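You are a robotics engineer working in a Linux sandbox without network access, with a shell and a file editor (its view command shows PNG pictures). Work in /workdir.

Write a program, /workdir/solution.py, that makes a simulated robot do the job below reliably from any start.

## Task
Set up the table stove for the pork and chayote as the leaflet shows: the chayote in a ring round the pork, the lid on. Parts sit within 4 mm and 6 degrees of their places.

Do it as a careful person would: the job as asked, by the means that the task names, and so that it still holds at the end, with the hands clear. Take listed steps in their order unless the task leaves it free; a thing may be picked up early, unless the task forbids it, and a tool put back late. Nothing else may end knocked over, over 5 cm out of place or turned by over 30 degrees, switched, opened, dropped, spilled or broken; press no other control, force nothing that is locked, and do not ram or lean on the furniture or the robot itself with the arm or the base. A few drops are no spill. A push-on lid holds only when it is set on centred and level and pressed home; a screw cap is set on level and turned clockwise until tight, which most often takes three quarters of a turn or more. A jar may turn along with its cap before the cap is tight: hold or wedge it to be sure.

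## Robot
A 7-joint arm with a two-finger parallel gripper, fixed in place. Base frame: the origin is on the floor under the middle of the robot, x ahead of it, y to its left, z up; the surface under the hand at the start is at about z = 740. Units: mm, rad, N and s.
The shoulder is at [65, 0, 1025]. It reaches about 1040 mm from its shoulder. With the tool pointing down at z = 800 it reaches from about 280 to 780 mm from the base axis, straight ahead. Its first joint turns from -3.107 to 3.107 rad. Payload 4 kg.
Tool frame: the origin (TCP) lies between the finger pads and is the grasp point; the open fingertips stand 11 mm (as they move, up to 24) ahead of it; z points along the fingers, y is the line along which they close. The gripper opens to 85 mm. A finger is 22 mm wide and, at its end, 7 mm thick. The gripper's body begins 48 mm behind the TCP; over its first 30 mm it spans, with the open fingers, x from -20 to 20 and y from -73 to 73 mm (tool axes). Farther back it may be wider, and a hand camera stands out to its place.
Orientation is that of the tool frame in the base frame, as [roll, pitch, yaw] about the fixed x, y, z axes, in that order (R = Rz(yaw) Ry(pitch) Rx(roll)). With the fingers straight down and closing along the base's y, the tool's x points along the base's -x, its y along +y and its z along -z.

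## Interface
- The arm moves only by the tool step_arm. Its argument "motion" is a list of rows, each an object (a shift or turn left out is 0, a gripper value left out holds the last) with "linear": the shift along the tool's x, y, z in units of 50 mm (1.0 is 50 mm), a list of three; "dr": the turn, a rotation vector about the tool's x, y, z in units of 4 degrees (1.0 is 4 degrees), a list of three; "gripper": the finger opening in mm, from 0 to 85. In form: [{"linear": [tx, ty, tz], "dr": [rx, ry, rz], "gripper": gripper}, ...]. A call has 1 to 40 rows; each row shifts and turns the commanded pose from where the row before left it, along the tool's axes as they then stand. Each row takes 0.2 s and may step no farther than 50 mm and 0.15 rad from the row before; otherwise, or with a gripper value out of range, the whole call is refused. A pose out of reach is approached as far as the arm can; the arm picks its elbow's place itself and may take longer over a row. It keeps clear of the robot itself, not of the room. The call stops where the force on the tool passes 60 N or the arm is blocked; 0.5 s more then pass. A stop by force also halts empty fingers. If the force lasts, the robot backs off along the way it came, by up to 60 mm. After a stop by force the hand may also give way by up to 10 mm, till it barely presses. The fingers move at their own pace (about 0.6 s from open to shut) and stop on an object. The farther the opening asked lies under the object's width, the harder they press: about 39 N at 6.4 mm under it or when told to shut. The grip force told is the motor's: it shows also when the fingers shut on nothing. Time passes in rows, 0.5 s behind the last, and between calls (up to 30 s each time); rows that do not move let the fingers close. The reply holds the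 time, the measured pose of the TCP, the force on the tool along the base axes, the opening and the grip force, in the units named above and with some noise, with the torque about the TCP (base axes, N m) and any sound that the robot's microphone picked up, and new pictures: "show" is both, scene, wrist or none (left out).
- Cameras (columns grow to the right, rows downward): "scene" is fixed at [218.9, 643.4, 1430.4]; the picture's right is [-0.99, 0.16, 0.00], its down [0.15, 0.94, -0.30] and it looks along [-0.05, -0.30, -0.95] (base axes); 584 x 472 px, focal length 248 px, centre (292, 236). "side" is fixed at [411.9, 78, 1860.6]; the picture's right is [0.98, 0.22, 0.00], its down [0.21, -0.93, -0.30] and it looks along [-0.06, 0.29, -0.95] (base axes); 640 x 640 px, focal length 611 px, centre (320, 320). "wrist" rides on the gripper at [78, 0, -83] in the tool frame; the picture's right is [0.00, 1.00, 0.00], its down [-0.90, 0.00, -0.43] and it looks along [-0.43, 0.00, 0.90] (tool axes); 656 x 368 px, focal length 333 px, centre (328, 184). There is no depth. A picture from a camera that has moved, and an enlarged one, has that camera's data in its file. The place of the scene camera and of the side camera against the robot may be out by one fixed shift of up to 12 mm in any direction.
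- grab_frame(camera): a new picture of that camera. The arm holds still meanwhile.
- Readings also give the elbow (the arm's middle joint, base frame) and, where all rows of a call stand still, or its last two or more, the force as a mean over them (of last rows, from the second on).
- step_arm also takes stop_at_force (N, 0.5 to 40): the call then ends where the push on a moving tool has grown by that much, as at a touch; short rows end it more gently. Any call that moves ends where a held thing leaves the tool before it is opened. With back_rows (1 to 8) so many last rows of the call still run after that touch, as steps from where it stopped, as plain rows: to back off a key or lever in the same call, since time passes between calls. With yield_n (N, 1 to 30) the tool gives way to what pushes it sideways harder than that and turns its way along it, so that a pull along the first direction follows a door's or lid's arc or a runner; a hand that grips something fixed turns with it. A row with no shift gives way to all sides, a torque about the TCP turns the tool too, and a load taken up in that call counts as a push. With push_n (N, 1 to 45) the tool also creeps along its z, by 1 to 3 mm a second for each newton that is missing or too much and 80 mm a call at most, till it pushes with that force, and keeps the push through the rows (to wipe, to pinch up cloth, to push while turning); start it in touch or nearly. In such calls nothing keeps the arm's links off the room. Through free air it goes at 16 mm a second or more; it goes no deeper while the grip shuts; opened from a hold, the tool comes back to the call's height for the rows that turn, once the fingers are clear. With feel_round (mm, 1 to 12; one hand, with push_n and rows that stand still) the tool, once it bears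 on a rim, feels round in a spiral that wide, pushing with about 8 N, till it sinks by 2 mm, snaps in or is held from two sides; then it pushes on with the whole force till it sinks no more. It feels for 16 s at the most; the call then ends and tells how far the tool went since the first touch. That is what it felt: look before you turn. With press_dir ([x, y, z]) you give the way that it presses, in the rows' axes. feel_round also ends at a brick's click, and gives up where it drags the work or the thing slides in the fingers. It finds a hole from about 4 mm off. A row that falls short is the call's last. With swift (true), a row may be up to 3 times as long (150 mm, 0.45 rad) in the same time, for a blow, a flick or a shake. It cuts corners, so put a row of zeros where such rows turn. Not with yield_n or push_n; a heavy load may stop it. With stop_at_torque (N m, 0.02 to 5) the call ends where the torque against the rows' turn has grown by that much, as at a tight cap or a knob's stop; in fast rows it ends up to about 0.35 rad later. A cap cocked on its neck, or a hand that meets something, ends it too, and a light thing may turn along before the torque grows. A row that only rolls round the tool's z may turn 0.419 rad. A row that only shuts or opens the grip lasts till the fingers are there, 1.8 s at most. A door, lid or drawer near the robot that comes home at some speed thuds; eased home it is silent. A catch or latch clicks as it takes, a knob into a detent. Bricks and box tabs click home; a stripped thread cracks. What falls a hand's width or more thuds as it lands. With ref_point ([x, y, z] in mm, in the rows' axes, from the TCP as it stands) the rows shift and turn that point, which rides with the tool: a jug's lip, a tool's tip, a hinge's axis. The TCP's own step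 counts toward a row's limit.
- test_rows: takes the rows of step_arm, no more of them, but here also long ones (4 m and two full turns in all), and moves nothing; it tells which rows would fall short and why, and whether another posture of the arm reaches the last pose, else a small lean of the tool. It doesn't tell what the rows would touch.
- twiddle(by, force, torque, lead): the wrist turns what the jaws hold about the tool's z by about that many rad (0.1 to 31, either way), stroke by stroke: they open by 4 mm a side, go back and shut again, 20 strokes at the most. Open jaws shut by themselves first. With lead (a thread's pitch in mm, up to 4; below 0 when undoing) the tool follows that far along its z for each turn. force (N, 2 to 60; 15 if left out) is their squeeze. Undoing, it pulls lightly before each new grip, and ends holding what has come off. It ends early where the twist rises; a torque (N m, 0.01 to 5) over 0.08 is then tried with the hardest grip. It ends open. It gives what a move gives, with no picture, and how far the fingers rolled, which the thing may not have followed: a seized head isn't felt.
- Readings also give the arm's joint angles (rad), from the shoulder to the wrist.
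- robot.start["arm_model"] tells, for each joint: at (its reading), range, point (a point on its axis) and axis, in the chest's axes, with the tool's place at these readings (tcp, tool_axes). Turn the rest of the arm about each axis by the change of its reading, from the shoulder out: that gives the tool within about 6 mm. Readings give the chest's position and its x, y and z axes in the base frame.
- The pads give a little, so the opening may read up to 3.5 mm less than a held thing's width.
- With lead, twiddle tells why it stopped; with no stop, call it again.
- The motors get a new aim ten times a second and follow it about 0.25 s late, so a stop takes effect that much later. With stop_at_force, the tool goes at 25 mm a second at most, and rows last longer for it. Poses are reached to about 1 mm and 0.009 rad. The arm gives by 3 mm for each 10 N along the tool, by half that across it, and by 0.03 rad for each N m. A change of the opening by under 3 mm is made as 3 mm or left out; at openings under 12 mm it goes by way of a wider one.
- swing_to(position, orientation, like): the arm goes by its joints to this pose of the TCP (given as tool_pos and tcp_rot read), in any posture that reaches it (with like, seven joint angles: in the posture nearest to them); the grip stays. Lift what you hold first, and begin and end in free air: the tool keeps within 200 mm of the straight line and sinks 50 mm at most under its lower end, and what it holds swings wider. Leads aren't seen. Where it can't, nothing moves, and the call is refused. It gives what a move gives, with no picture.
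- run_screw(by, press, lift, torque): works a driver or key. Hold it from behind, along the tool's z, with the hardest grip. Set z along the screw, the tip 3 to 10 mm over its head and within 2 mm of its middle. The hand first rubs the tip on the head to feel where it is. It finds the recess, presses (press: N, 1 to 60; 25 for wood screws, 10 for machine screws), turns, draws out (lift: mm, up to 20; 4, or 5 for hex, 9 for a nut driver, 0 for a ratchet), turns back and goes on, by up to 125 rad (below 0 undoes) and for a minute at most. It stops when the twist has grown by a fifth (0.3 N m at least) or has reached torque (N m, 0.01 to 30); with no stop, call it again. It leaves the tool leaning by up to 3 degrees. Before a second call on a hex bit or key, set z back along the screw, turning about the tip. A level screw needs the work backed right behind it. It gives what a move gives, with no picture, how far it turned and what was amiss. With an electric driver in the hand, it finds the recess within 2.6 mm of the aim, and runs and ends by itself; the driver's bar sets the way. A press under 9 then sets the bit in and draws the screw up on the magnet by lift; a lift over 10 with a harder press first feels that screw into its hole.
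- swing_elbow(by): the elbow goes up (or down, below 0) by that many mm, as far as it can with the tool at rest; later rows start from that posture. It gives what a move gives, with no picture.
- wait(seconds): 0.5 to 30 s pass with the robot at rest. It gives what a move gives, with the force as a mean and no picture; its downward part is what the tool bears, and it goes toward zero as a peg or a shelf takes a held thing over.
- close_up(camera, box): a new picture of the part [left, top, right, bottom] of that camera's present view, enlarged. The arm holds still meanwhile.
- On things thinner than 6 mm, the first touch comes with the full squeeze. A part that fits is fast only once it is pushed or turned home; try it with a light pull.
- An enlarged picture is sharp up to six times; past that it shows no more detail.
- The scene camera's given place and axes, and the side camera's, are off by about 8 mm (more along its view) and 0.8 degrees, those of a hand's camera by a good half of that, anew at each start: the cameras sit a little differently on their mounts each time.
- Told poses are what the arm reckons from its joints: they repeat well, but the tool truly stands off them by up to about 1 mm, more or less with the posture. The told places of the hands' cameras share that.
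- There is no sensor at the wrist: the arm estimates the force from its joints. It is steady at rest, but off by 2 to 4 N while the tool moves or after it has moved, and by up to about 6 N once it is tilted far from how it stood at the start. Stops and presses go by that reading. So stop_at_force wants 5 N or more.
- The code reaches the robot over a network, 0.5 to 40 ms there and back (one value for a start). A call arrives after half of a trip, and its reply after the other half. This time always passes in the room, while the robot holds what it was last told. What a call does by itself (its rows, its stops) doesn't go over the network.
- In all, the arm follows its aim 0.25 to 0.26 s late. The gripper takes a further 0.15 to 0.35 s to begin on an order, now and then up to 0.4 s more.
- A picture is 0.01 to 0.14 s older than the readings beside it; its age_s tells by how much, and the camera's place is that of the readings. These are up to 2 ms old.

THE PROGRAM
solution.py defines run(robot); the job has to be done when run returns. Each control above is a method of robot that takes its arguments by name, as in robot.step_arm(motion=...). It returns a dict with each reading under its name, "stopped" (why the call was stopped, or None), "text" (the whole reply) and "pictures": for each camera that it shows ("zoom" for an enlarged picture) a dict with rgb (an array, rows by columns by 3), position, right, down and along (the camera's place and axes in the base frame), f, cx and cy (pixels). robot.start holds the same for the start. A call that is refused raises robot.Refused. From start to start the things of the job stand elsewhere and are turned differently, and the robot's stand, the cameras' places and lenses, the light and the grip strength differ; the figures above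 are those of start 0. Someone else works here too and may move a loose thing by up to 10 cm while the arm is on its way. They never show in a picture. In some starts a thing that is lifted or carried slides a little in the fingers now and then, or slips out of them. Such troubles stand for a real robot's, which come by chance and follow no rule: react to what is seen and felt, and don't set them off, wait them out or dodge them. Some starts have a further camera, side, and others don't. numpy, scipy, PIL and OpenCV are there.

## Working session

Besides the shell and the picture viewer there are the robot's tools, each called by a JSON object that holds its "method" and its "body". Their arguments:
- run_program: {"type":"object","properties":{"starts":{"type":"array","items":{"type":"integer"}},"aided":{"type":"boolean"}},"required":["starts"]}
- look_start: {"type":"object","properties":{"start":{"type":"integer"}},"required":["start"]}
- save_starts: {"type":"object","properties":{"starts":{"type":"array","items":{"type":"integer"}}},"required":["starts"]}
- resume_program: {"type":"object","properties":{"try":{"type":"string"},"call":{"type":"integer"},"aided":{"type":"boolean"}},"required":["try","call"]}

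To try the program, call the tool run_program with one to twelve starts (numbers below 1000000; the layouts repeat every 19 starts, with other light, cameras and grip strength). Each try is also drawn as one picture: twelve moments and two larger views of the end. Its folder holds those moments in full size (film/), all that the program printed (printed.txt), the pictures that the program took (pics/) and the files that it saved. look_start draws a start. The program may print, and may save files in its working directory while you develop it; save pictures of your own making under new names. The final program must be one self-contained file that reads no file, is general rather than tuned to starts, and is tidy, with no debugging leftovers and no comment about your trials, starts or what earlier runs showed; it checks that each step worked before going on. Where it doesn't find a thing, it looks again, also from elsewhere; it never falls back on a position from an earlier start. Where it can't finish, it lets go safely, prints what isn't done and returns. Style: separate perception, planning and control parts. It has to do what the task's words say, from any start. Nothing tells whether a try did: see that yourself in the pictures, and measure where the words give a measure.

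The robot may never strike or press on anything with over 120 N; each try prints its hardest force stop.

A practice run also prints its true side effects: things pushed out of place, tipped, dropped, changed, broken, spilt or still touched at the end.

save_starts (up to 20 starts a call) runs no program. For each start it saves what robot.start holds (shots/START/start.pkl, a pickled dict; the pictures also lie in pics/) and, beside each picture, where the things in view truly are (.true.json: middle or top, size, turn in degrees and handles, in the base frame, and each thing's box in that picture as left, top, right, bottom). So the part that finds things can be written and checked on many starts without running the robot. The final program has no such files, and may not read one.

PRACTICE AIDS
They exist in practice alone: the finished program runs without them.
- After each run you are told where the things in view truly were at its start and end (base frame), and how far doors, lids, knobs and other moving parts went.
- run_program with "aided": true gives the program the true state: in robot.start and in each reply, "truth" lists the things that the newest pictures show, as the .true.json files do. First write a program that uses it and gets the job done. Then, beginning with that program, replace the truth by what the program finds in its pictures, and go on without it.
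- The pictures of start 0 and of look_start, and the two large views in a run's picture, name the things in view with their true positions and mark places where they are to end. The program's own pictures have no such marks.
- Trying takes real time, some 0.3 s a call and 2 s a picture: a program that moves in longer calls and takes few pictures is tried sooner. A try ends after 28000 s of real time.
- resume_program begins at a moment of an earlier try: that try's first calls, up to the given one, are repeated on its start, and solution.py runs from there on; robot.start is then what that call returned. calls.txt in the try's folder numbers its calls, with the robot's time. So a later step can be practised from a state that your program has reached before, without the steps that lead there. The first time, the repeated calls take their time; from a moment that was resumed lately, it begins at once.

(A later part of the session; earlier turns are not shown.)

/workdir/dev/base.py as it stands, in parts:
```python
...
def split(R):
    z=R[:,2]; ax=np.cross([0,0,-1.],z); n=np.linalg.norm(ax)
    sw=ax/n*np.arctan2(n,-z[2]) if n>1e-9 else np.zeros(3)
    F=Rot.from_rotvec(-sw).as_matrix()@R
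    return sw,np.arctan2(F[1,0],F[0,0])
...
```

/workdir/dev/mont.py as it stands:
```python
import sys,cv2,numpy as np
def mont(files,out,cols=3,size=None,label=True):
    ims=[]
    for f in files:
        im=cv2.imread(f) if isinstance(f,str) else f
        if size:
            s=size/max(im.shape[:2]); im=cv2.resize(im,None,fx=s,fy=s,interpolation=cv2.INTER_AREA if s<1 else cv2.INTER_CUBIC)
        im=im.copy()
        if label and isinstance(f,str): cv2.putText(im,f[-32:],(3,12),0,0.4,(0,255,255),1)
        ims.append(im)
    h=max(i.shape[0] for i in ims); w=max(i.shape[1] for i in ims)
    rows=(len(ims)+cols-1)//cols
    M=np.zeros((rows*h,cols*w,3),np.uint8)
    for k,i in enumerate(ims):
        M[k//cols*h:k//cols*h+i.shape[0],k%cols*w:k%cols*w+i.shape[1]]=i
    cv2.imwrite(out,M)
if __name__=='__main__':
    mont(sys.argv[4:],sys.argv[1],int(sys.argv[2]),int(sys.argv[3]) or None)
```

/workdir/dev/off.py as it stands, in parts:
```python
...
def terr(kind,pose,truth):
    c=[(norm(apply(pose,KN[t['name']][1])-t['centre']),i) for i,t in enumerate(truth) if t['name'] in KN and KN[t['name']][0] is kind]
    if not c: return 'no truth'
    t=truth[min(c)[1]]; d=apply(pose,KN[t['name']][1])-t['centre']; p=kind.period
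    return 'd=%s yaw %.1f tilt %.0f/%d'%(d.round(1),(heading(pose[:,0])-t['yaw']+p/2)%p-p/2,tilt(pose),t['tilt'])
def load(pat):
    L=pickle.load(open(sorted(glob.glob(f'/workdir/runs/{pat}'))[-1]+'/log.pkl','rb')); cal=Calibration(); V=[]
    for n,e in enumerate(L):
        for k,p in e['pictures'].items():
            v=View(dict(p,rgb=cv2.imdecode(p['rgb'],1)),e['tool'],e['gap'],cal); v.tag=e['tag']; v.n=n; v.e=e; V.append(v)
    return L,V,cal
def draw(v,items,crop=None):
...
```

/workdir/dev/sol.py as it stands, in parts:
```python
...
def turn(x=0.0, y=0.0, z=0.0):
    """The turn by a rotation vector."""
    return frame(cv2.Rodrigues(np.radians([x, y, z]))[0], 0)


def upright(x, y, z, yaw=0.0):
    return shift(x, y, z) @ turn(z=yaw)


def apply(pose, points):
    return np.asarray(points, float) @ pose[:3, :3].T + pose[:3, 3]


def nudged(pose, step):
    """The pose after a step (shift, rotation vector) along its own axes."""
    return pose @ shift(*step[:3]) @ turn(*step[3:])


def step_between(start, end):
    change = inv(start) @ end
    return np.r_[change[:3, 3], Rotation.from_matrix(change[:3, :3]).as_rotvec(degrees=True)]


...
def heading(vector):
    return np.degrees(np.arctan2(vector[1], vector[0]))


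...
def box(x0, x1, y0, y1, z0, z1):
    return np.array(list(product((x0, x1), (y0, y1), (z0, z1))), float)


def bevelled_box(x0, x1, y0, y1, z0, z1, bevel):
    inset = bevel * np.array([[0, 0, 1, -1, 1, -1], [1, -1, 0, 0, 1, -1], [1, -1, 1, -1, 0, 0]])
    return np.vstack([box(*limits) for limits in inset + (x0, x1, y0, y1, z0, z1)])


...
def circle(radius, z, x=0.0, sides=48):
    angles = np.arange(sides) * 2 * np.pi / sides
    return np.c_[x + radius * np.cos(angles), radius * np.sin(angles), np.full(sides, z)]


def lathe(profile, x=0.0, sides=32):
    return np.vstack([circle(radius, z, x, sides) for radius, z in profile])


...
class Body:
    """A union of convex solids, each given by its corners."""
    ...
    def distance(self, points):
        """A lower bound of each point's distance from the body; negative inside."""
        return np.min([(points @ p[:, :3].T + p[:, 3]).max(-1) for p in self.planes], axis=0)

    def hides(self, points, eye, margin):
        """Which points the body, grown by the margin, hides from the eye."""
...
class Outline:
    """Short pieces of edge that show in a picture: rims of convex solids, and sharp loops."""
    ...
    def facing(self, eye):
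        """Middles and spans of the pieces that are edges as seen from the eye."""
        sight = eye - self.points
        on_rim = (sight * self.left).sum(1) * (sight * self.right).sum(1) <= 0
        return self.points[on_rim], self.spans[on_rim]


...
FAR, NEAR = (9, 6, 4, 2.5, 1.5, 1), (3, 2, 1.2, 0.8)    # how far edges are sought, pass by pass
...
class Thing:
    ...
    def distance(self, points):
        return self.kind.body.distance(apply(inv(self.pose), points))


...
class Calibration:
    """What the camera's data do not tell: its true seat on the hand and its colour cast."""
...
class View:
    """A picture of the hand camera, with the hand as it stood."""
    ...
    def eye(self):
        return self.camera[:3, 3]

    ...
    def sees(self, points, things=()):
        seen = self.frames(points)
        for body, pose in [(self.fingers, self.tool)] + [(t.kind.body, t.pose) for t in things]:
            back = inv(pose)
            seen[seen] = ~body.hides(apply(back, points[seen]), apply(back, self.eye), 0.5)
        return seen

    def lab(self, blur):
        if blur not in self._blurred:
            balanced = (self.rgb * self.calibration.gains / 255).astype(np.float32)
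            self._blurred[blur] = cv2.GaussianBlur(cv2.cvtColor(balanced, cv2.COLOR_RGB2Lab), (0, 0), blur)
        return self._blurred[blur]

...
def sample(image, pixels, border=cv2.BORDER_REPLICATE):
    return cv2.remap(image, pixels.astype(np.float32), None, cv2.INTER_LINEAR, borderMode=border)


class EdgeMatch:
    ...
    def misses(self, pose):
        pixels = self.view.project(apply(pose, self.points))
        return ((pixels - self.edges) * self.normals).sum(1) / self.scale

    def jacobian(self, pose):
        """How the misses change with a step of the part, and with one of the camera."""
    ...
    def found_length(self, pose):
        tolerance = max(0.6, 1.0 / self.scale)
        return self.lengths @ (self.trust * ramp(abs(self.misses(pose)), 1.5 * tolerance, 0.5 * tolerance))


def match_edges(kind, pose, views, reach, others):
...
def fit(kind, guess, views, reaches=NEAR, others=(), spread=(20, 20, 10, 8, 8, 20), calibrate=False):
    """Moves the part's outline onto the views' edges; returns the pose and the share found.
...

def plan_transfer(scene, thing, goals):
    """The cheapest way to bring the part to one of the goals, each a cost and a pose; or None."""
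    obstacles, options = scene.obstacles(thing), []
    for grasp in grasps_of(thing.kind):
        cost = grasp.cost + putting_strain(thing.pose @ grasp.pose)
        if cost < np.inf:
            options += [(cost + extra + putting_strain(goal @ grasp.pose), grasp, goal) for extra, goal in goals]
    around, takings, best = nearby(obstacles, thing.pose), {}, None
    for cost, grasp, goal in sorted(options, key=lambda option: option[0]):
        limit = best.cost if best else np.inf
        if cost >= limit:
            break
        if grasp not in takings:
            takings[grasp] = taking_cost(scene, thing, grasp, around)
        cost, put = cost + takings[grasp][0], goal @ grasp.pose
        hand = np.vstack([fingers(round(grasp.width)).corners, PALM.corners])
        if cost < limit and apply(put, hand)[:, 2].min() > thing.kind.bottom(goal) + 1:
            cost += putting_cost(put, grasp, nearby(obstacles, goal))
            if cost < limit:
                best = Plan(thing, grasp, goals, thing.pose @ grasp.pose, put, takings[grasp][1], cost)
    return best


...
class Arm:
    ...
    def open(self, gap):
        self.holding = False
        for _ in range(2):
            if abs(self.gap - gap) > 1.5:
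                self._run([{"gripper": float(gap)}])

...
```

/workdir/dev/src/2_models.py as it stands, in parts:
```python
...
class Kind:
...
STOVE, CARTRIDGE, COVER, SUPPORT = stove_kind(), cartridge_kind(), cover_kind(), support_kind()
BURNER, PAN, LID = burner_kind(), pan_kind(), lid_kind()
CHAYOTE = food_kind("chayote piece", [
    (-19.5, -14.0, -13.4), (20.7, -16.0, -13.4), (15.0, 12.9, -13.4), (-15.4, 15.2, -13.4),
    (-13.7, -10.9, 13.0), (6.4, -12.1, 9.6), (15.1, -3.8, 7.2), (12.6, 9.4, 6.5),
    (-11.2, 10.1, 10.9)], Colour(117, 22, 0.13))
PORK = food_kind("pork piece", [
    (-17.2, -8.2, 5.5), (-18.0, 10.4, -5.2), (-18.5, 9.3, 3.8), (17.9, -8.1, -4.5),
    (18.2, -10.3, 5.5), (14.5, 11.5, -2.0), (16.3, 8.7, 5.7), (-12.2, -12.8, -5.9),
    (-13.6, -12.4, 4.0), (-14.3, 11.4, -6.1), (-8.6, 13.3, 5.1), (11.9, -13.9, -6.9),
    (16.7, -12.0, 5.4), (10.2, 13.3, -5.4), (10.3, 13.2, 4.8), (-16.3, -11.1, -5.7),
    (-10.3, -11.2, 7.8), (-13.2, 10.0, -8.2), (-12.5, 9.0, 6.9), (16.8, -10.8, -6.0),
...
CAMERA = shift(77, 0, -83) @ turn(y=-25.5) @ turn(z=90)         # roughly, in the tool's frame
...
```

```bash
cd /workdir/dev; cat > b1.py <<'EOF'
from off import *
import sys
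KINDS={k.name:k for k in (STOVE,CARTRIDGE,COVER,SUPPORT,BURNER,PAN,LID,CHAYOTE,PORK)}
def bundle(things,views,cal,free,passes=(4,2.5,1.5,1,0.8,0.8),skip=()):
    intr=np.zeros(4)
    def project(self,points):
        local=apply(inv(self.camera),points); u=local[...,:2]/np.maximum(local[...,2:],1)
        r2=np.minimum((u**2).sum(-1,keepdims=True),1.5)
        return (u*(1+intr[0]/100+intr[1]/100*r2)+intr[2:]/100)*self.focal+self.centre
    View.project=project
    n=len(things); g=[t.pose for t in things]
    for reach in passes:
        M=[match_edges(t.kind,t.pose,views,reach,[o for o in things if o is not t and o.distance(t.origin)<170]) if t.kind not in skip else [] for t in things]
        for it in range(4):
            sp=np.r_[np.tile([20,20,20,8,8,20.],n),[9,9,9,2,2,2],np.where(free,5,1e-4)]
            A=np.diag(sp**-2.); b=np.zeros(len(sp))
            for i,(t,ms) in enumerate(zip(things,M)):
                idx=np.r_[6*i:6*i+6,6*n:6*n+10]
                for m in ms:
                    r=m.misses(t.pose); J=m.jacobian(t.pose); E=[]
                    for k in range(4):
                        intr[k]+=.01; E.append((m.misses(t.pose)-r)/.01); intr[k]-=.01
                    J=np.c_[J,np.array(E).T]; noise=max(.4*reach,.5/m.scale); w=m.trust*m.lengths/10/(noise**2+r**2)
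                    A[np.ix_(idx,idx)]+=J.T*w@J; b[idx]+=J.T@(w*r)
            s=-np.linalg.solve(A,b)
            for i,t in enumerate(things): t.pose=nudged(t.pose,s[6*i:6*i+6])
            cal.seat=nudged(cal.seat,s[6*n:6*n+6]); intr+=s[6*n+6:]
    sh=[sum(m.found_length(t.pose) for m in ms)/(10+sum(m.lengths.sum() for m in ms)) for t,ms in zip(things,M)]
    return intr,sh,np.sqrt(np.diag(inv(A)))[6*n:]
if __name__=='__main__':
  for pat in sys.argv[1:]:
    L,V,cal=load(pat); n0=[i for i,e in enumerate(L) if 'scene' in e][0]; truth=L[0]['truth']
    for free in ([0,0,0,0],[1,0,0,0],[1,1,0,0],[1,1,1,1]):
        cal.seat,cal.gains=L[n0]['cal']; things=[Thing(KINDS[k],p) for k,p,_ in L[n0]['scene']]
        intr,sh,sd=bundle(things,[v for v in V if 0<v.n<=n0],cal,free,skip=(PAN,LID))
        print(pat,free,step_between(Calibration().seat,cal.seat).round(2).tolist(),intr.round(2).tolist(),'share %.3f'%np.mean([s for s in sh if s]))
        print('    ',[terr(t.kind,t.pose,truth).split(' yaw')[0] for t in things if t.kind not in (PAN,LID)][:7])
    print(sd.round(2).tolist(), V[0].focal)
EOF
python b1.py 014_start14 014_start1
```

```text
014_start14 [0, 0, 0, 0] [-0.18, 1.74, 1.42, -0.3, -0.24, 0.61] [0.0, 0.0, 0.0, -0.0] share 0.781
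     ['d=[1.  1.2 0.2]', 'd=[ 0.9  1.2 -0.9]', 'd=[ 1.2  1.  -0.5]', 'd=[-0.   2.  -0.9]', 'd=[ 1.4  1.2 -0.9]']
014_start14 [1, 0, 0, 0] [-0.13, 2.1, -0.73, -0.26, -0.24, 0.6] [0.57, 0.0, 0.0, -0.0] share 0.783
     ['d=[0.9 1.1 0.3]', 'd=[ 0.9  1.2 -1.3]', 'd=[ 1.2  0.9 -0.9]', 'd=[-0.  2. -1.]', 'd=[ 1.5  1.3 -1.5]']
014_start14 [1, 1, 0, 0] [-0.14, 2.17, -0.52, -0.25, -0.24, 0.6] [0.41, 0.19, 0.0, -0.0] share 0.785
     ['d=[0.9 1.1 0.4]', 'd=[ 0.8  1.2 -1.4]', 'd=[ 1.2  0.9 -0.9]', 'd=[ 0.  2. -1.]', 'd=[ 1.5  1.3 -1.4]']
014_start14 [1, 1, 1, 1] [-0.15, 1.7, 0.1, -0.21, -0.24, 0.61] [0.32, 0.18, 0.01, -0.18] share 0.783
     ['d=[0.9 1.1 0.2]', 'd=[ 0.8  1.2 -1.5]', 'd=[ 1.1  0.9 -1. ]', 'd=[-0.   2.  -1.2]', 'd=[ 1.4  1.3 -1.4]']
[0.1, 0.15, 0.27, 0.02, 0.01, 0.01, 0.07, 0.03, 0.04, 0.05] 333.1
014_start1 [0, 0, 0, 0] [-3.59, -2.0, -5.4, 0.27, 0.08, -0.14] [0.0, 0.0, 0.0, -0.0] share 0.784
     ['d=[ 0.5 -0.5  0.4]', 'd=[ 0.8  0.  -0.9]', 'd=[ 0.6 -0.1  0.2]', 'd=[ 0.2 -0.4 -0.5]', 'd=[0.9 0.2 0.3]']
014_start1 [1, 0, 0, 0] [-3.51, -2.13, -7.28, 0.25, 0.07, -0.14] [0.53, 0.0, 0.0, -0.0] share 0.787
     ['d=[ 0.4 -0.4  0.2]', 'd=[ 0.7  0.1 -1.3]', 'd=[ 0.5 -0.1 -0.3]', 'd=[ 0.1 -0.5 -0.7]', 'd=[ 0.8  0.2 -0.3]']
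014_start1 [1, 1, 0, 0] [-3.49, -2.11, -6.77, 0.25, 0.07, -0.14] [0.27, 0.21, 0.0, -0.0] share 0.782
     ['d=[ 0.4 -0.4  0.3]', 'd=[ 0.7  0.2 -1.2]', 'd=[ 0.6 -0.1 -0. ]', 'd=[ 0.1 -0.4 -0.8]', 'd=[ 0.8  0.2 -0.5]']
014_start1 [1, 1, 1, 1] [-3.16, -2.31, -6.5, 0.28, 0.09, -0.15] [0.22, 0.22, 0.13, -0.09] share 0.785
     ['d=[ 0.4 -0.4  0.2]', 'd=[ 0.7  0.2 -1.2]', 'd=[ 0.6  0.  -0. ]', 'd=[ 0.1 -0.4 -0.8]', 'd=[ 0.8  0.3 -0.4]']
[0.1, 0.13, 0.24, 0.02, 0.01, 0.0, 0.06, 0.03, 0.04, 0.05] 333.1
```

```bash
cd /workdir/dev; cat > b2.py <<'EOF'
from off import *
import sys
KINDS={k.name:k for k in (STOVE,CARTRIDGE,COVER,SUPPORT,BURNER,PAN,LID,CHAYOTE,PORK)}
def eqs(ms,pose,reach):
    A=np.zeros((12,12)); b=np.zeros(12)
    for m in ms:
        r=m.misses(pose); J=m.jacobian(pose); noise=max(.4*reach,.5/m.scale); w=m.trust*m.lengths/10/(noise**2+r**2)
        A+=J.T*w@J; b+=J.T@(w*r)
    return A,b
def joint(eps,cal,passes=(4,2.5,1.5,1,1,0.8,0.8)):
    for reach in passes:
        M=[match_edges(t.kind,t.pose,vs,reach,[o for o in os if o.distance(t.origin)<170]) for t,vs,os in eps]
        for it in range(4):
            N=np.diag(np.repeat([6,.8],3)**-2.); s=np.zeros(6); E=[]
            for (t,_,_),ms in zip(eps,M):
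                A,b=eqs(ms,t.pose,reach); C=inv(A[:6,:6]+np.eye(6)*.01); E.append((C,A,b))
                N+=A[6:,6:]-A[6:,:6]@C@A[:6,6:]; s+=b[6:]-A[6:,:6]@C@b[:6]
            st=-np.linalg.solve(N,s); cal.seat=nudged(cal.seat,st)
            for (t,_,_),(C,A,b) in zip(eps,E): t.pose=nudged(t.pose,-C@(b[:6]+A[:6,6:]@st))
def episodes(L,V):
    out=[]; seen=[]
    for i,v in enumerate(V):
        if v.tag=='transfer' and V[i-1].tag.startswith('inspect') and 'scene' in v.e:
            things=[Thing(KINDS[k],p) for k,p,_ in v.e['scene']]; t=min(things[1:],key=lambda t:t.distance(apply(v.tool,(0,0,68))))
            if any(k is t.kind and norm(o-t.origin)<1.5 for k,o in seen): continue
            seen.append((t.kind,t.origin))
            vs=[w for w in V[i-3:i] if w.tag.startswith('inspect')]+[v]+([V[i+1]] if V[i+1].tag=='transfer' else [])
            out.append((t,vs,[o for o in things if o is not t]))
    return out
def show(name,cal):
    s=step_between(Calibration().seat,cal.seat); tip=apply(inv(CAMERA),(0,0,20))
    print(name,s.round(2).tolist(),'tip',apply(nudged(np.eye(4),s),tip)-tip,'far',apply(nudged(np.eye(4),s),(0,0,370))-(0,0,370))
if __name__=='__main__':
  for pat in sys.argv[1:]:
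    L,V,cal=load(pat); n0=[i for i,e in enumerate(L) if e['tag']=='inspect'][0]-1; truth=L[0]['truth']
    cal.seat,cal.gains=L[n0]['cal']; things=[Thing(KINDS[k],p) for k,p,_ in L[n0]['scene']]
    show('stove only',cal)
    vs=[v for v in V if 0<v.n<=n0]
    sv=[(t,vs,[o for o in things if o is not t]) for t in things if t.kind not in (PAN,LID)]
    t0=time.time(); joint(sv,cal); show('survey %.0fs'%(time.time()-t0),cal); print([terr(t.kind,t.pose,truth).split(' yaw')[0] for t,_,_ in sv][:9])
    ep=[e for e in episodes(L,V) if e[0].kind is not PAN]
    joint(ep,cal); show('picks',cal); print([terr(t.kind,t.pose,truth).split(' yaw')[0] for t,_,_ in ep][:9])
    joint(ep+sv,cal); show('all',cal); print([terr(t.kind,t.pose,truth).split(' yaw')[0] for t,_,_ in sv][:9])
EOF
python b2.py 014_start14 014_start1
```

```text
stove only [-1.15, 3.81, -0.18, -0.05, -0.03, 0.38] tip [-1.4  3.9 -0.2] far [-1.3  4.1 -0.2]
survey 6s [-0.2, 1.79, 1.81, -0.26, -0.24, 0.59] tip [-1.   2.4  1.7] far [-1.7  3.5  1.8]
['d=[ 1.1  1.3 -0.1]', 'd=[ 1.1  1.3 -1.5]', 'd=[ 1.3  0.9 -0.9]', 'd=[-0.   1.9 -1.3]', 'd=[ 1.7  1.4 -1.4]', 'd=[ 0.9  1.4 -2. ]', 'd=[ 0.   2.2 -1.5]', 'd=[ 0.4  1.8 -1.4]', 'd=[ 0.8  2.2 -2.2]']
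picks [-0.46, 2.19, 1.79, -0.36, -0.27, 0.95] tip [-1.5  3.   1.6] far [-2.2  4.5  1.8]
['d=[-0.9  0.7 -0.6]', 'd=[-0.1  1.4 -1.7]', 'd=[ 0.   0.6 -0.5]', 'd=[-0.1  0.6 -0.9]', 'd=[-1.2  0.2 -1.2]']
all [-0.65, 1.76, 1.63, -0.29, -0.18, 0.6] tip [-1.3  2.4  1.5] far [-1.8  3.6  1.6]
['d=[1.1 1.2 0. ]', 'd=[ 0.9  1.1 -1.2]', 'd=[ 1.2  0.8 -0.6]', 'd=[-0.   1.8 -1.3]', 'd=[ 1.5  1.2 -1. ]', 'd=[ 0.8  1.3 -1.9]', 'd=[-0.   2.1 -1.5]', 'd=[ 0.3  1.7 -1.3]', 'd=[ 0.7  2.1 -2.1]']
stove only [-4.1, -2.34, -5.82, 0.21, 0.13, 0.07] tip [-3.8 -2.8 -5.7] far [-3.2 -3.7 -5.8]
survey 6s [-3.57, -1.67, -5.89, 0.29, 0.08, -0.13] tip [-3.3 -2.3 -5.8] far [-3.1 -3.6 -5.9]
['d=[ 0.4 -0.5  0.9]', 'd=[ 0.7  0.1 -0.3]', 'd=[ 0.3 -0.2  0.7]', 'd=[ 0.1 -0.6  0.1]', 'd=[0.7 0.2 0.9]', 'd=[ 0.2 -0.4  0.6]', 'd=[ 0.4 -0.2  0.7]', 'd=[0.1 0.3 0.6]', 'd=[0.4 0.1 0.6]']
picks [-3.46, -2.0, -6.06, 0.25, 0.05, -0.01] tip [-3.3 -2.5 -5.9] far [-3.1 -3.6 -6.1]
['d=[ 0.  -0.3  0.3]', 'd=[0.1 0.2 0.3]', 'd=[ 0.3 -0.1  0.7]', 'd=[0.3 0.1 0.5]', 'd=[ 0.1 -0.6  0.6]', 'd=[ 0.3 -0.1  0.5]', 'd=[223.7  -1.7 107.7]', 'd=[0.2 0.2 0.5]', 'd=[ 0.3 -0.1  0.3]']
all [-3.54, -1.85, -5.9, 0.27, 0.08, -0.13] tip [-3.3 -2.4 -5.8] far [-3.  -3.6 -5.9]
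['d=[ 0.4 -0.5  0.9]', 'd=[ 0.6  0.1 -0.2]', 'd=[ 0.3 -0.2  0.7]', 'd=[ 0.1 -0.6  0.1]', 'd=[0.7 0.2 0.9]', 'd=[ 0.2 -0.4  0.6]', 'd=[ 0.4 -0.2  0.7]', 'd=[0.1 0.3 0.6]', 'd=[0.4 0.  0.6]']
```

```bash
cd /workdir/dev
cat > p1.py <<'EOF'
from b2 import *
L,V,cal=load('014_start1'); cal.seat,cal.gains=L[199]['cal']
cal.seat=nudged(Calibration().seat,np.array([-3.54, -1.85, -5.9, 0.27, 0.08, -0.13]))
p=[p for k,p,_ in L[199]['scene'] if k=='pan'][0]; print(p[:3,3]); p=upright(p[0,3],p[1,3],750,heading(p[:,0]))
vs=[v for v in V if 190<=v.n<=201]
ims=[draw(v,[(PAN,p)]) for v in vs]
p=[p for k,p,_ in L[321]['scene'] if k=='pan'][0];p=upright(p[0,3],p[1,3],852,heading(p[:,0]))
ims+=[draw(v,[(PAN,p)]) for v in V if v.n==321]
print([i.shape for i in ims])
cv2.imwrite('/tmp/a.png',np.vstack([np.hstack([cv2.resize(i,(656,368)) for i in ims[k:k+2]]) for k in (0,2,4)]))
EOF
python p1.py
```

```text
[538.3 615.2 747.7]
[(368, 656, 3), (368, 656, 3), (368, 656, 3), (368, 656, 3), (368, 656, 3), (368, 656, 3)]
```

View /tmp/a.png

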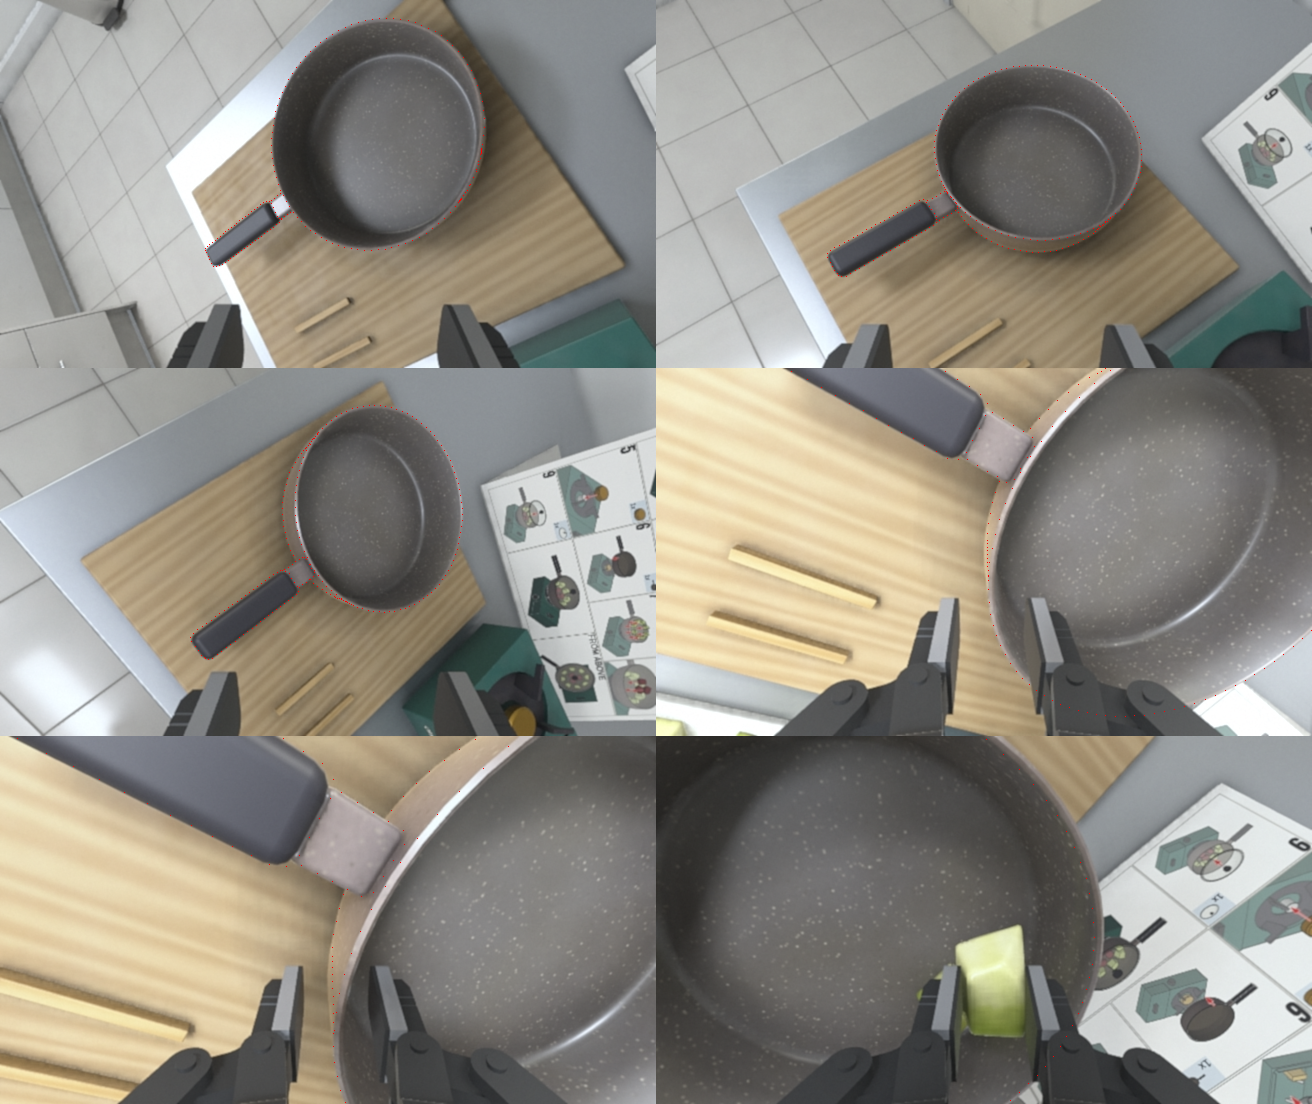

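```bash
cd /workdir/dev; cat > p2.py <<'EOF'
from b2 import *
L,V,cal=load('014_start1'); cal.seat,cal.gains=L[199]['cal']
cal.seat=nudged(Calibration().seat,np.array([-3.54, -1.85, -5.9, 0.27, 0.08, -0.13]))
v=[v for v in V if v.n==201][0]
L2,V2,cal2=load('014_start14'); w=[v for v in V2 if v.n==346][0]
a=cv2.resize(v.rgb[:,150:560,::-1],None,fx=1.6,fy=1.6,interpolation=cv2.INTER_CUBIC)
b=cv2.resize(w.rgb[:,150:560,::-1],None,fx=1.6,fy=1.6,interpolation=cv2.INTER_CUBIC)
cv2.imwrite('/tmp/a.png',np.hstack([a,b]))
print([t for t in L[0]['truth'] if 'deep' in t['name']])
EOF
python p2.py; cat m3.py | head -60
```

```text
[{'name': 'small deep pan', 'centre': [470.0, 616.0, 781.0], 'size': [220.0, 355.0, 62.0], 'yaw': -90.0, 'tilt': 0, 'foot_top_z': [750.0, 812.0]}]
from measure import *
A=debias(load('006_start1',D6)); B=debias(load('007_start3',D7))
def G(S,tag,kind): return [v for v in S if v.tag==tag and v.kind==kind]
print(sorted(set(v.tag for v in A)),sorted(set(v.tag for v in B)))
F=np.load('food.npz'); print(F['p'].round(1).tolist())
ims=[]
sets=[(flat(376,328,764),G(A,'chayote0','zoom')),(flat(376,181,764),G(A,'chayote6','zoom'))]
th,Ts,sh=measure(lambda t:([t.reshape(-1,3)],[],dict(step=2)),F['c'].ravel(),sets,rngs=(1.5,1,1,.7,.5),dof=(0,),prior=.03,wl=.4)
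ims+=[draw(v,sh,Ts[0],330) for v in sets[0][1][:6]]+[draw(v,sh,Ts[1],330) for v in sets[1][1][:2]]
sets=[(flat(307,78,758.5,46),G(A,'pork0','zoom')),(flat(312,132,758.5),G(A,'pork1','zoom'))]
th2,Ts,sh=measure(lambda t:([t.reshape(-1,3)],[],dict(step=2)),F['p'].ravel(),sets,rngs=(1.5,1,1,.7,.5),dof=(0,),prior=.03,wl=.4)
ims+=[draw(v,sh,Ts[0],330) for v in sets[0][1][:4]]+[draw(v,sh,Ts[1],330) for v in sets[1][1][:4]]
np.savez('food2.npz',c=th.reshape(-1,3),p=th2.reshape(-1,3))
mont(ims,'/tmp/a.png',4)
```

View /tmp/a.png

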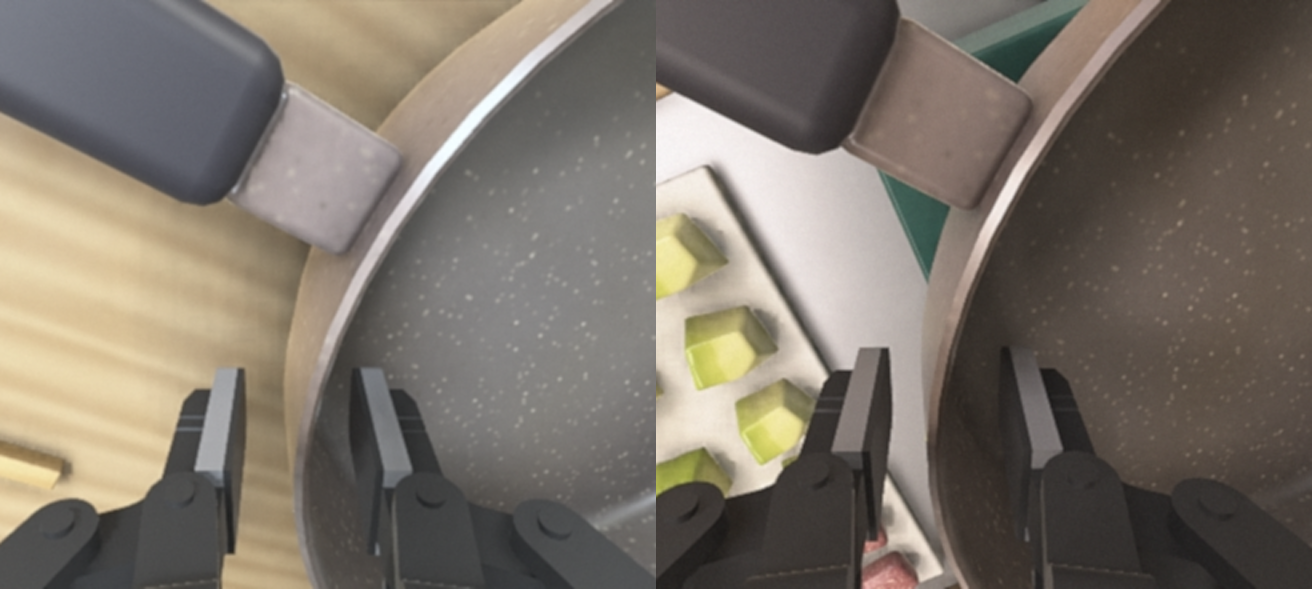

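```bash
cd /workdir/dev; cat > p3.py <<'EOF'
from b2 import *
SEAT={'014_start1':[-3.54, -1.85, -5.9, 0.27, 0.08, -0.13],'014_start14':[-0.55, 1.96, 1.7, -0.32, -0.22, 0.7]}
eps=[]
for pat,s in SEAT.items():
    L,V,cal=load(pat); cal.gains=[e for e in L if 'cal' in e][0]['cal'][1]; cal.seat=nudged(Calibration().seat,np.array(s))
    for t,vs,os in episodes(L,V):
        if t.kind is PAN: eps.append([upright(*t.origin,heading(t.pose[:,0])),vs,[o for o in os if not o.placed],pat])
print(len(eps))
def make(P):
    profile=[(P['r0'],0),(P['r1'],P['z1']),(P['r2'],P['z2']),(P['r3'],P['z3'])]
    handle=[bevelled_box(-P['hw'],P['hw'],-P['he'],-P['hs'],P['h0'],P['h1'],P['hb']),box(-P['bw'],P['bw'],-P['hs']-1,-P['bs'],P['b0'],P['b1'])]
    section=[(r,0,z) for r,z in profile+[(P['r3']-1,P['z2'])]]
    wall=[np.vstack([apply(turn(z=yaw+side),section) for side in (0,15)]) for yaw in range(0,360,15)]
    return Kind('pan',Body(wall+handle+[lathe([(91.5,0),(95,4.5)],sides=24)]),Outline([lathe(profile[:3],sides=64)]+handle,[circle(P['r3'],P['z3'],sides=64)]),60)
def score(kind):
    tot=0;ln=0
    for pose,vs,os,_ in eps:
        for v in vs:
            eye=apply(inv(pose),v.eye); p,s=kind.outline.facing(eye); k=v.sees(apply(pose,p)); k[k]=~kind.body.hides(p[k],eye,-.6); p,s=p[k],s[k]
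            u=v.project(apply(pose,p)); a=v.project(apply(pose,p+s))-u; l=norm(a,axis=1); n=a[:,::-1]*(-1,1)/(l[:,None]+1e-9)
            g=norm(np.mean([sample(v.lab(.8),(u+t*a+n*.7)[None])[0]-sample(v.lab(.8),(u+t*a-n*.7)[None])[0] for t in (-.3,0,.3)],0)*(.6,1,1),axis=1)
            tot+=l@np.sqrt(g); ln+=l.sum()
    return tot/ln
P=dict(r0=91.5,r1=101.4,z1=9.2,r2=110,z2=60.5,r3=108.3,z3=62,hw=13.5,he=244,hs=133,h0=44,h1=61,hb=3,bw=10.7,bs=108,b0=45,b1=54)
for step in (.8,.6,.4,.3):
    k=make(P)
    for e in eps:
        if e[3]=='014_start1': e[0][2,3]=750.3 if e[0][2,3]<800 else 852.2
        e[0],sh=fit(k,e[0],e[1],NEAR,e[2],(20,20,.001 if e[3]=='014_start1' else 5,.001,.001,20)); print(e[0][:3,3].round(1),round(heading(e[0][:,0]),1),round(sh,2),end='; ')
    best=score(k)
    for key in P:
        for sg in (1,-1):
            moved=False
            for _ in range(3):
                Q=dict(P); Q[key]+=sg*step; s=score(make(Q))
                if s>best+1e-4: best,P,moved=s,Q,True
                else: break
            if moved: break
    print('\n%.3f'%best,{k:round(v,1) for k,v in P.items()})
k=make(P)
for e in eps:
    print([step_between(e[0],fit(k,e[0],vs,(5,3)+NEAR,e[2],(3,3,2,3,3,6))[0]).round(1).tolist() for vs in (e[1][:3],e[1][3:4],e[1][4:])])
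EOF
time python p3.py
```

```text
6
[538.4 614.9 750.3] -90.6 0.63; [553.2 281.3 852.2] -138.8 0.66; [132.1 851.7 749.8] -43.7 0.65; [128.1 855.8 749.7] -40.1 0.66; [390.9 630.5 852.3] -95.1 0.64; [390.5 634.7 852.7] -94.7 0.65; 
2.291 {'r0': 91.5, 'r1': 102.2, 'z1': 9.2, 'r2': 110, 'z2': 58.9, 'r3': 108.3, 'z3': 62, 'hw': 13.5, 'he': 244, 'hs': 134.6, 'h0': 45.6, 'h1': 60.2, 'hb': 3, 'bw': 10.7, 'bs': 108, 'b0': 45, 'b1': 54}
[538.6 615.2 750.3] -90.5 0.71; [553.4 281.4 852.2] -138.7 0.69; [131.9 852.1 750. ] -43.5 0.7; [127.8 856.1 750. ] -40.0 0.71; [391.  631.1 852.4] -94.9 0.71; [390.5 634.9 853. ] -94.5 0.72; 
2.293 {'r0': 91.5, 'r1': 102.2, 'z1': 9.2, 'r2': 110, 'z2': 58.9, 'r3': 108.3, 'z3': 62, 'hw': 13.5, 'he': 244, 'hs': 134.6, 'h0': 45.6, 'h1': 59.6, 'hb': 3, 'bw': 10.7, 'bs': 108, 'b0': 44.4, 'b1': 54}
[538.6 615.2 750.3] -90.4 0.71; [553.5 281.4 852.2] -138.6 0.69; [132.  852.  750.3] -43.6 0.71; [127.9 856.  750.2] -40.0 0.72; [391.  631.  852.5] -94.9 0.72; [390.5 635.  853. ] -94.5 0.73; 
2.319 {'r0': 91.5, 'r1': 102.2, 'z1': 9.2, 'r2': 110, 'z2': 58.9, 'r3': 108.7, 'z3': 62.4, 'hw': 13.5, 'he': 244.4, 'hs': 134.2, 'h0': 46.0, 'h1': 59.2, 'hb': 3.4, 'bw': 10.7, 'bs': 108, 'b0': 44.4, 'b1': 54}
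[538.9 615.  750.3] -90.5 0.72; [553.5 281.1 852.2] -138.7 0.73; [132.3 851.8 750.3] -43.7 0.72; [128.3 855.9 750.2] -40.1 0.73; [391.1 630.7 852.4] -95.0 0.73; [390.6 634.7 852.8] -94.6 0.73; 
2.328 {'r0': 91.5, 'r1': 102.5, 'z1': 9.5, 'r2': 110.3, 'z2': 58.6, 'r3': 108.7, 'z3': 62.4, 'hw': 13.5, 'he': 244.7, 'hs': 134.2, 'h0': 45.7, 'h1': 59.2, 'hb': 3.4, 'bw': 10.7, 'bs': 108, 'b0': 44.4, 'b1': 54}
[[-0.7, -0.1, -1.0, -0.5, 0.6, 0.1], [1.2, -0.9, -0.1, -0.6, -1.3, -0.0], [-0.4, -0.1, 1.3, 0.3, -0.0, 0.1]]
[[0.2, 0.2, 1.1, -0.1, -0.1, -0.1], [-0.2, -0.2, 0.5, 0.0, 0.2, -0.0], [0.6, 0.0, 0.8, 0.3, -0.2, -0.1]]
[[-1.4, -0.3, -1.7, -0.7, 1.0, 0.2], [0.6, -0.6, -0.7, -0.6, -0.7, -0.0], [-0.0, 0.1, 0.8, 0.4, -0.2, 0.1]]
[[-1.5, -0.2, -1.6, -0.6, 1.0, 0.1], [1.1, -0.6, -0.6, -0.6, -1.0, -0.1], [0.0, 0.4, 0.7, 0.5, -0.1, 0.1]]
[[0.4, 0.2, 0.3, 0.2, -0.8, 0.1], [-0.3, -0.1, 0.2, 0.1, 0.2, 0.1], [0.2, -0.2, -0.7, 0.2, 0.0, -0.0]]
[[0.3, 0.1, 0.2, 0.1, -0.9, 0.1], [-0.4, 0.4, -0.4, 0.2, 0.2, 0.1], [-0.2, 0.1, -0.4, 0.4, 0.2, 0.1]]
real	0m19.990s
user	0m19.788s
sys	0m0.415s
```

```bash
cd /workdir/dev; sed -i "s/Outline(\[lathe(profile\[:3\],sides=64)\]+handle,\[circle(P\['r3'\],P\['z3'\],sides=64)\])/Outline([lathe(profile,sides=64)]+handle,[circle(P['r4'],P['z4'],sides=64)])/; s/^P=dict(.*/P=dict(r0=91.5,r1=102.3,z1=9.3,r2=110,z2=58.9,r3=109,z3=61.7,r4=107.8,z4=62,hw=13.5,he=244.5,hs=134.2,h0=45.7,h1=59.4,hb=3.3,bw=10.7,bs=108,b0=44.4,b1=54)/; s/for step in (.8,.6,.4,.3)/for step in (.4,.3,.3,.2)/" p3.py; python p3.py | tail -9
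```

```text
2.316 {'r0': 91.5, 'r1': 102.2, 'z1': 9.3, 'r2': 110.3, 'z2': 58.9, 'r3': 107.2, 'z3': 61.7, 'r4': 108.8, 'z4': 62.7, 'hw': 13.5, 'he': 244.4, 'hs': 134.1, 'h0': 45.7, 'h1': 59.7, 'hb': 3.6, 'bw': 10.7, 'bs': 107.6, 'b0': 44.4, 'b1': 53.1}
[538.8 615.1 750.3] -90.5 0.72; [553.4 281.1 852.2] -138.7 0.74; [132.4 851.9 750. ] -43.7 0.72; [128.3 856.  750. ] -40.1 0.72; [391.1 630.7 852.1] -95.0 0.72; [390.7 634.8 852.4] -94.5 0.72; 
2.329 {'r0': 91.5, 'r1': 102.4, 'z1': 9.5, 'r2': 110.3, 'z2': 59.1, 'r3': 107.2, 'z3': 61.7, 'r4': 108.8, 'z4': 62.5, 'hw': 13.5, 'he': 244.6, 'hs': 134.3, 'h0': 45.7, 'h1': 59.9, 'hb': 3.8, 'bw': 10.9, 'bs': 107.6, 'b0': 45.0, 'b1': 52.9}
[[-0.3, -0.0, -0.9, -0.5, 0.3, 0.0], [0.5, -0.7, 0.0, -0.4, -0.7, 0.0], [-0.2, -0.1, 0.6, 0.1, -0.1, 0.1]]
[[0.2, 0.3, 0.8, -0.1, -0.2, -0.0], [-0.6, -0.1, 0.7, 0.0, 0.4, 0.1], [0.5, 0.0, 0.3, 0.1, -0.1, -0.1]]
[[-1.2, -0.3, -1.5, -0.6, 0.8, 0.1], [0.5, -0.2, 0.3, -0.3, -0.6, 0.0], [0.3, 0.1, 0.1, 0.1, -0.3, 0.0]]
[[-1.3, -0.2, -1.5, -0.6, 0.9, 0.1], [1.4, -0.3, -0.1, -0.3, -1.2, -0.1], [0.2, 0.3, 0.0, 0.3, -0.1, 0.0]]
[[0.4, 0.2, 0.2, 0.1, -0.8, 0.1], [-0.0, 0.4, -0.1, 0.2, 0.2, 0.0], [0.5, -0.2, -1.3, 0.0, -0.1, -0.1]]
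[[0.3, 0.1, 0.3, 0.1, -0.9, 0.1], [-0.6, 0.0, 0.3, 0.0, 0.3, 0.1], [0.2, 0.0, -1.0, 0.1, 0.1, 0.0]]
```

```bash
cd /workdir/dev; python - <<'EOF'
import json,glob
for s in range(40):
    fs=glob.glob(f'/workdir/shots/{s}/pics/*.true.json')
    o=set()
    for f in fs:
        d=json.load(open(f)); d=d if isinstance(d,list) else d.get('things',d)
        for t in d:
            if t['name']=='gas cartridge': o.add((t['tilt'],t['centre'][2],tuple(t['size'])))
    if o: print(s,o,end='; ')
from off import *
L,V,cal=load('014_start1')
a=[v.rgb[...,::-1] for v in V if v.n in (78,80,82,85)]
leaf=cv2.imread('leafr.png'); print(leaf.shape,[x.shape for x in a])
a=[cv2.resize(x,(656,368)) for x in a]
h,w=leaf.shape[:2]
cv2.imwrite('/tmp/a.png',np.vstack([np.hstack(a[2:4]),cv2.resize(leaf[:int(h*.7)],(1312,int(h*.7*1312/w)))]))
EOF
```

```text
0 {(2, 783.0, (66.0, 131.0, 66.0))}; 1 {(2, 783.0, (66.0, 131.0, 66.0))}; 2 {(2, 783.0, (66.0, 131.0, 66.0))}; 3 {(2, 783.0, (66.0, 131.0, 66.0))}; 4 {(0, 783.0, (66.0, 131.0, 66.0))}; 5 {(0, 783.0, (66.0, 131.0, 66.0))}; 6 {(2, 783.0, (66.0, 131.0, 66.0))}; 7 {(2, 783.0, (66.0, 131.0, 66.0))}; 8 {(135, 773.0, (66.0, 131.0, 66.0))}; 9 {(2, 783.0, (66.0, 131.0, 66.0))}; 10 {(2, 783.0, (66.0, 131.0, 66.0))}; 11 {(2, 783.0, (66.0, 131.0, 66.0))}; 12 {(2, 783.0, (66.0, 131.0, 66.0))}; 13 {(2, 783.0, (66.0, 131.0, 66.0))}; 14 {(2, 783.0, (66.0, 131.0, 66.0))}; 15 {(2, 783.0, (66.0, 131.0, 66.0))}; 16 {(2, 783.0, (66.0, 131.0, 66.0))}; 17 {(2, 783.0, (66.0, 131.0, 66.0))}; 18 {(2, 783.0, (66.0, 131.0, 66.0))}; (1300, 2000, 3) [(368, 656, 3), (368, 656, 3), (368, 656, 3), (368, 656, 3)]
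```

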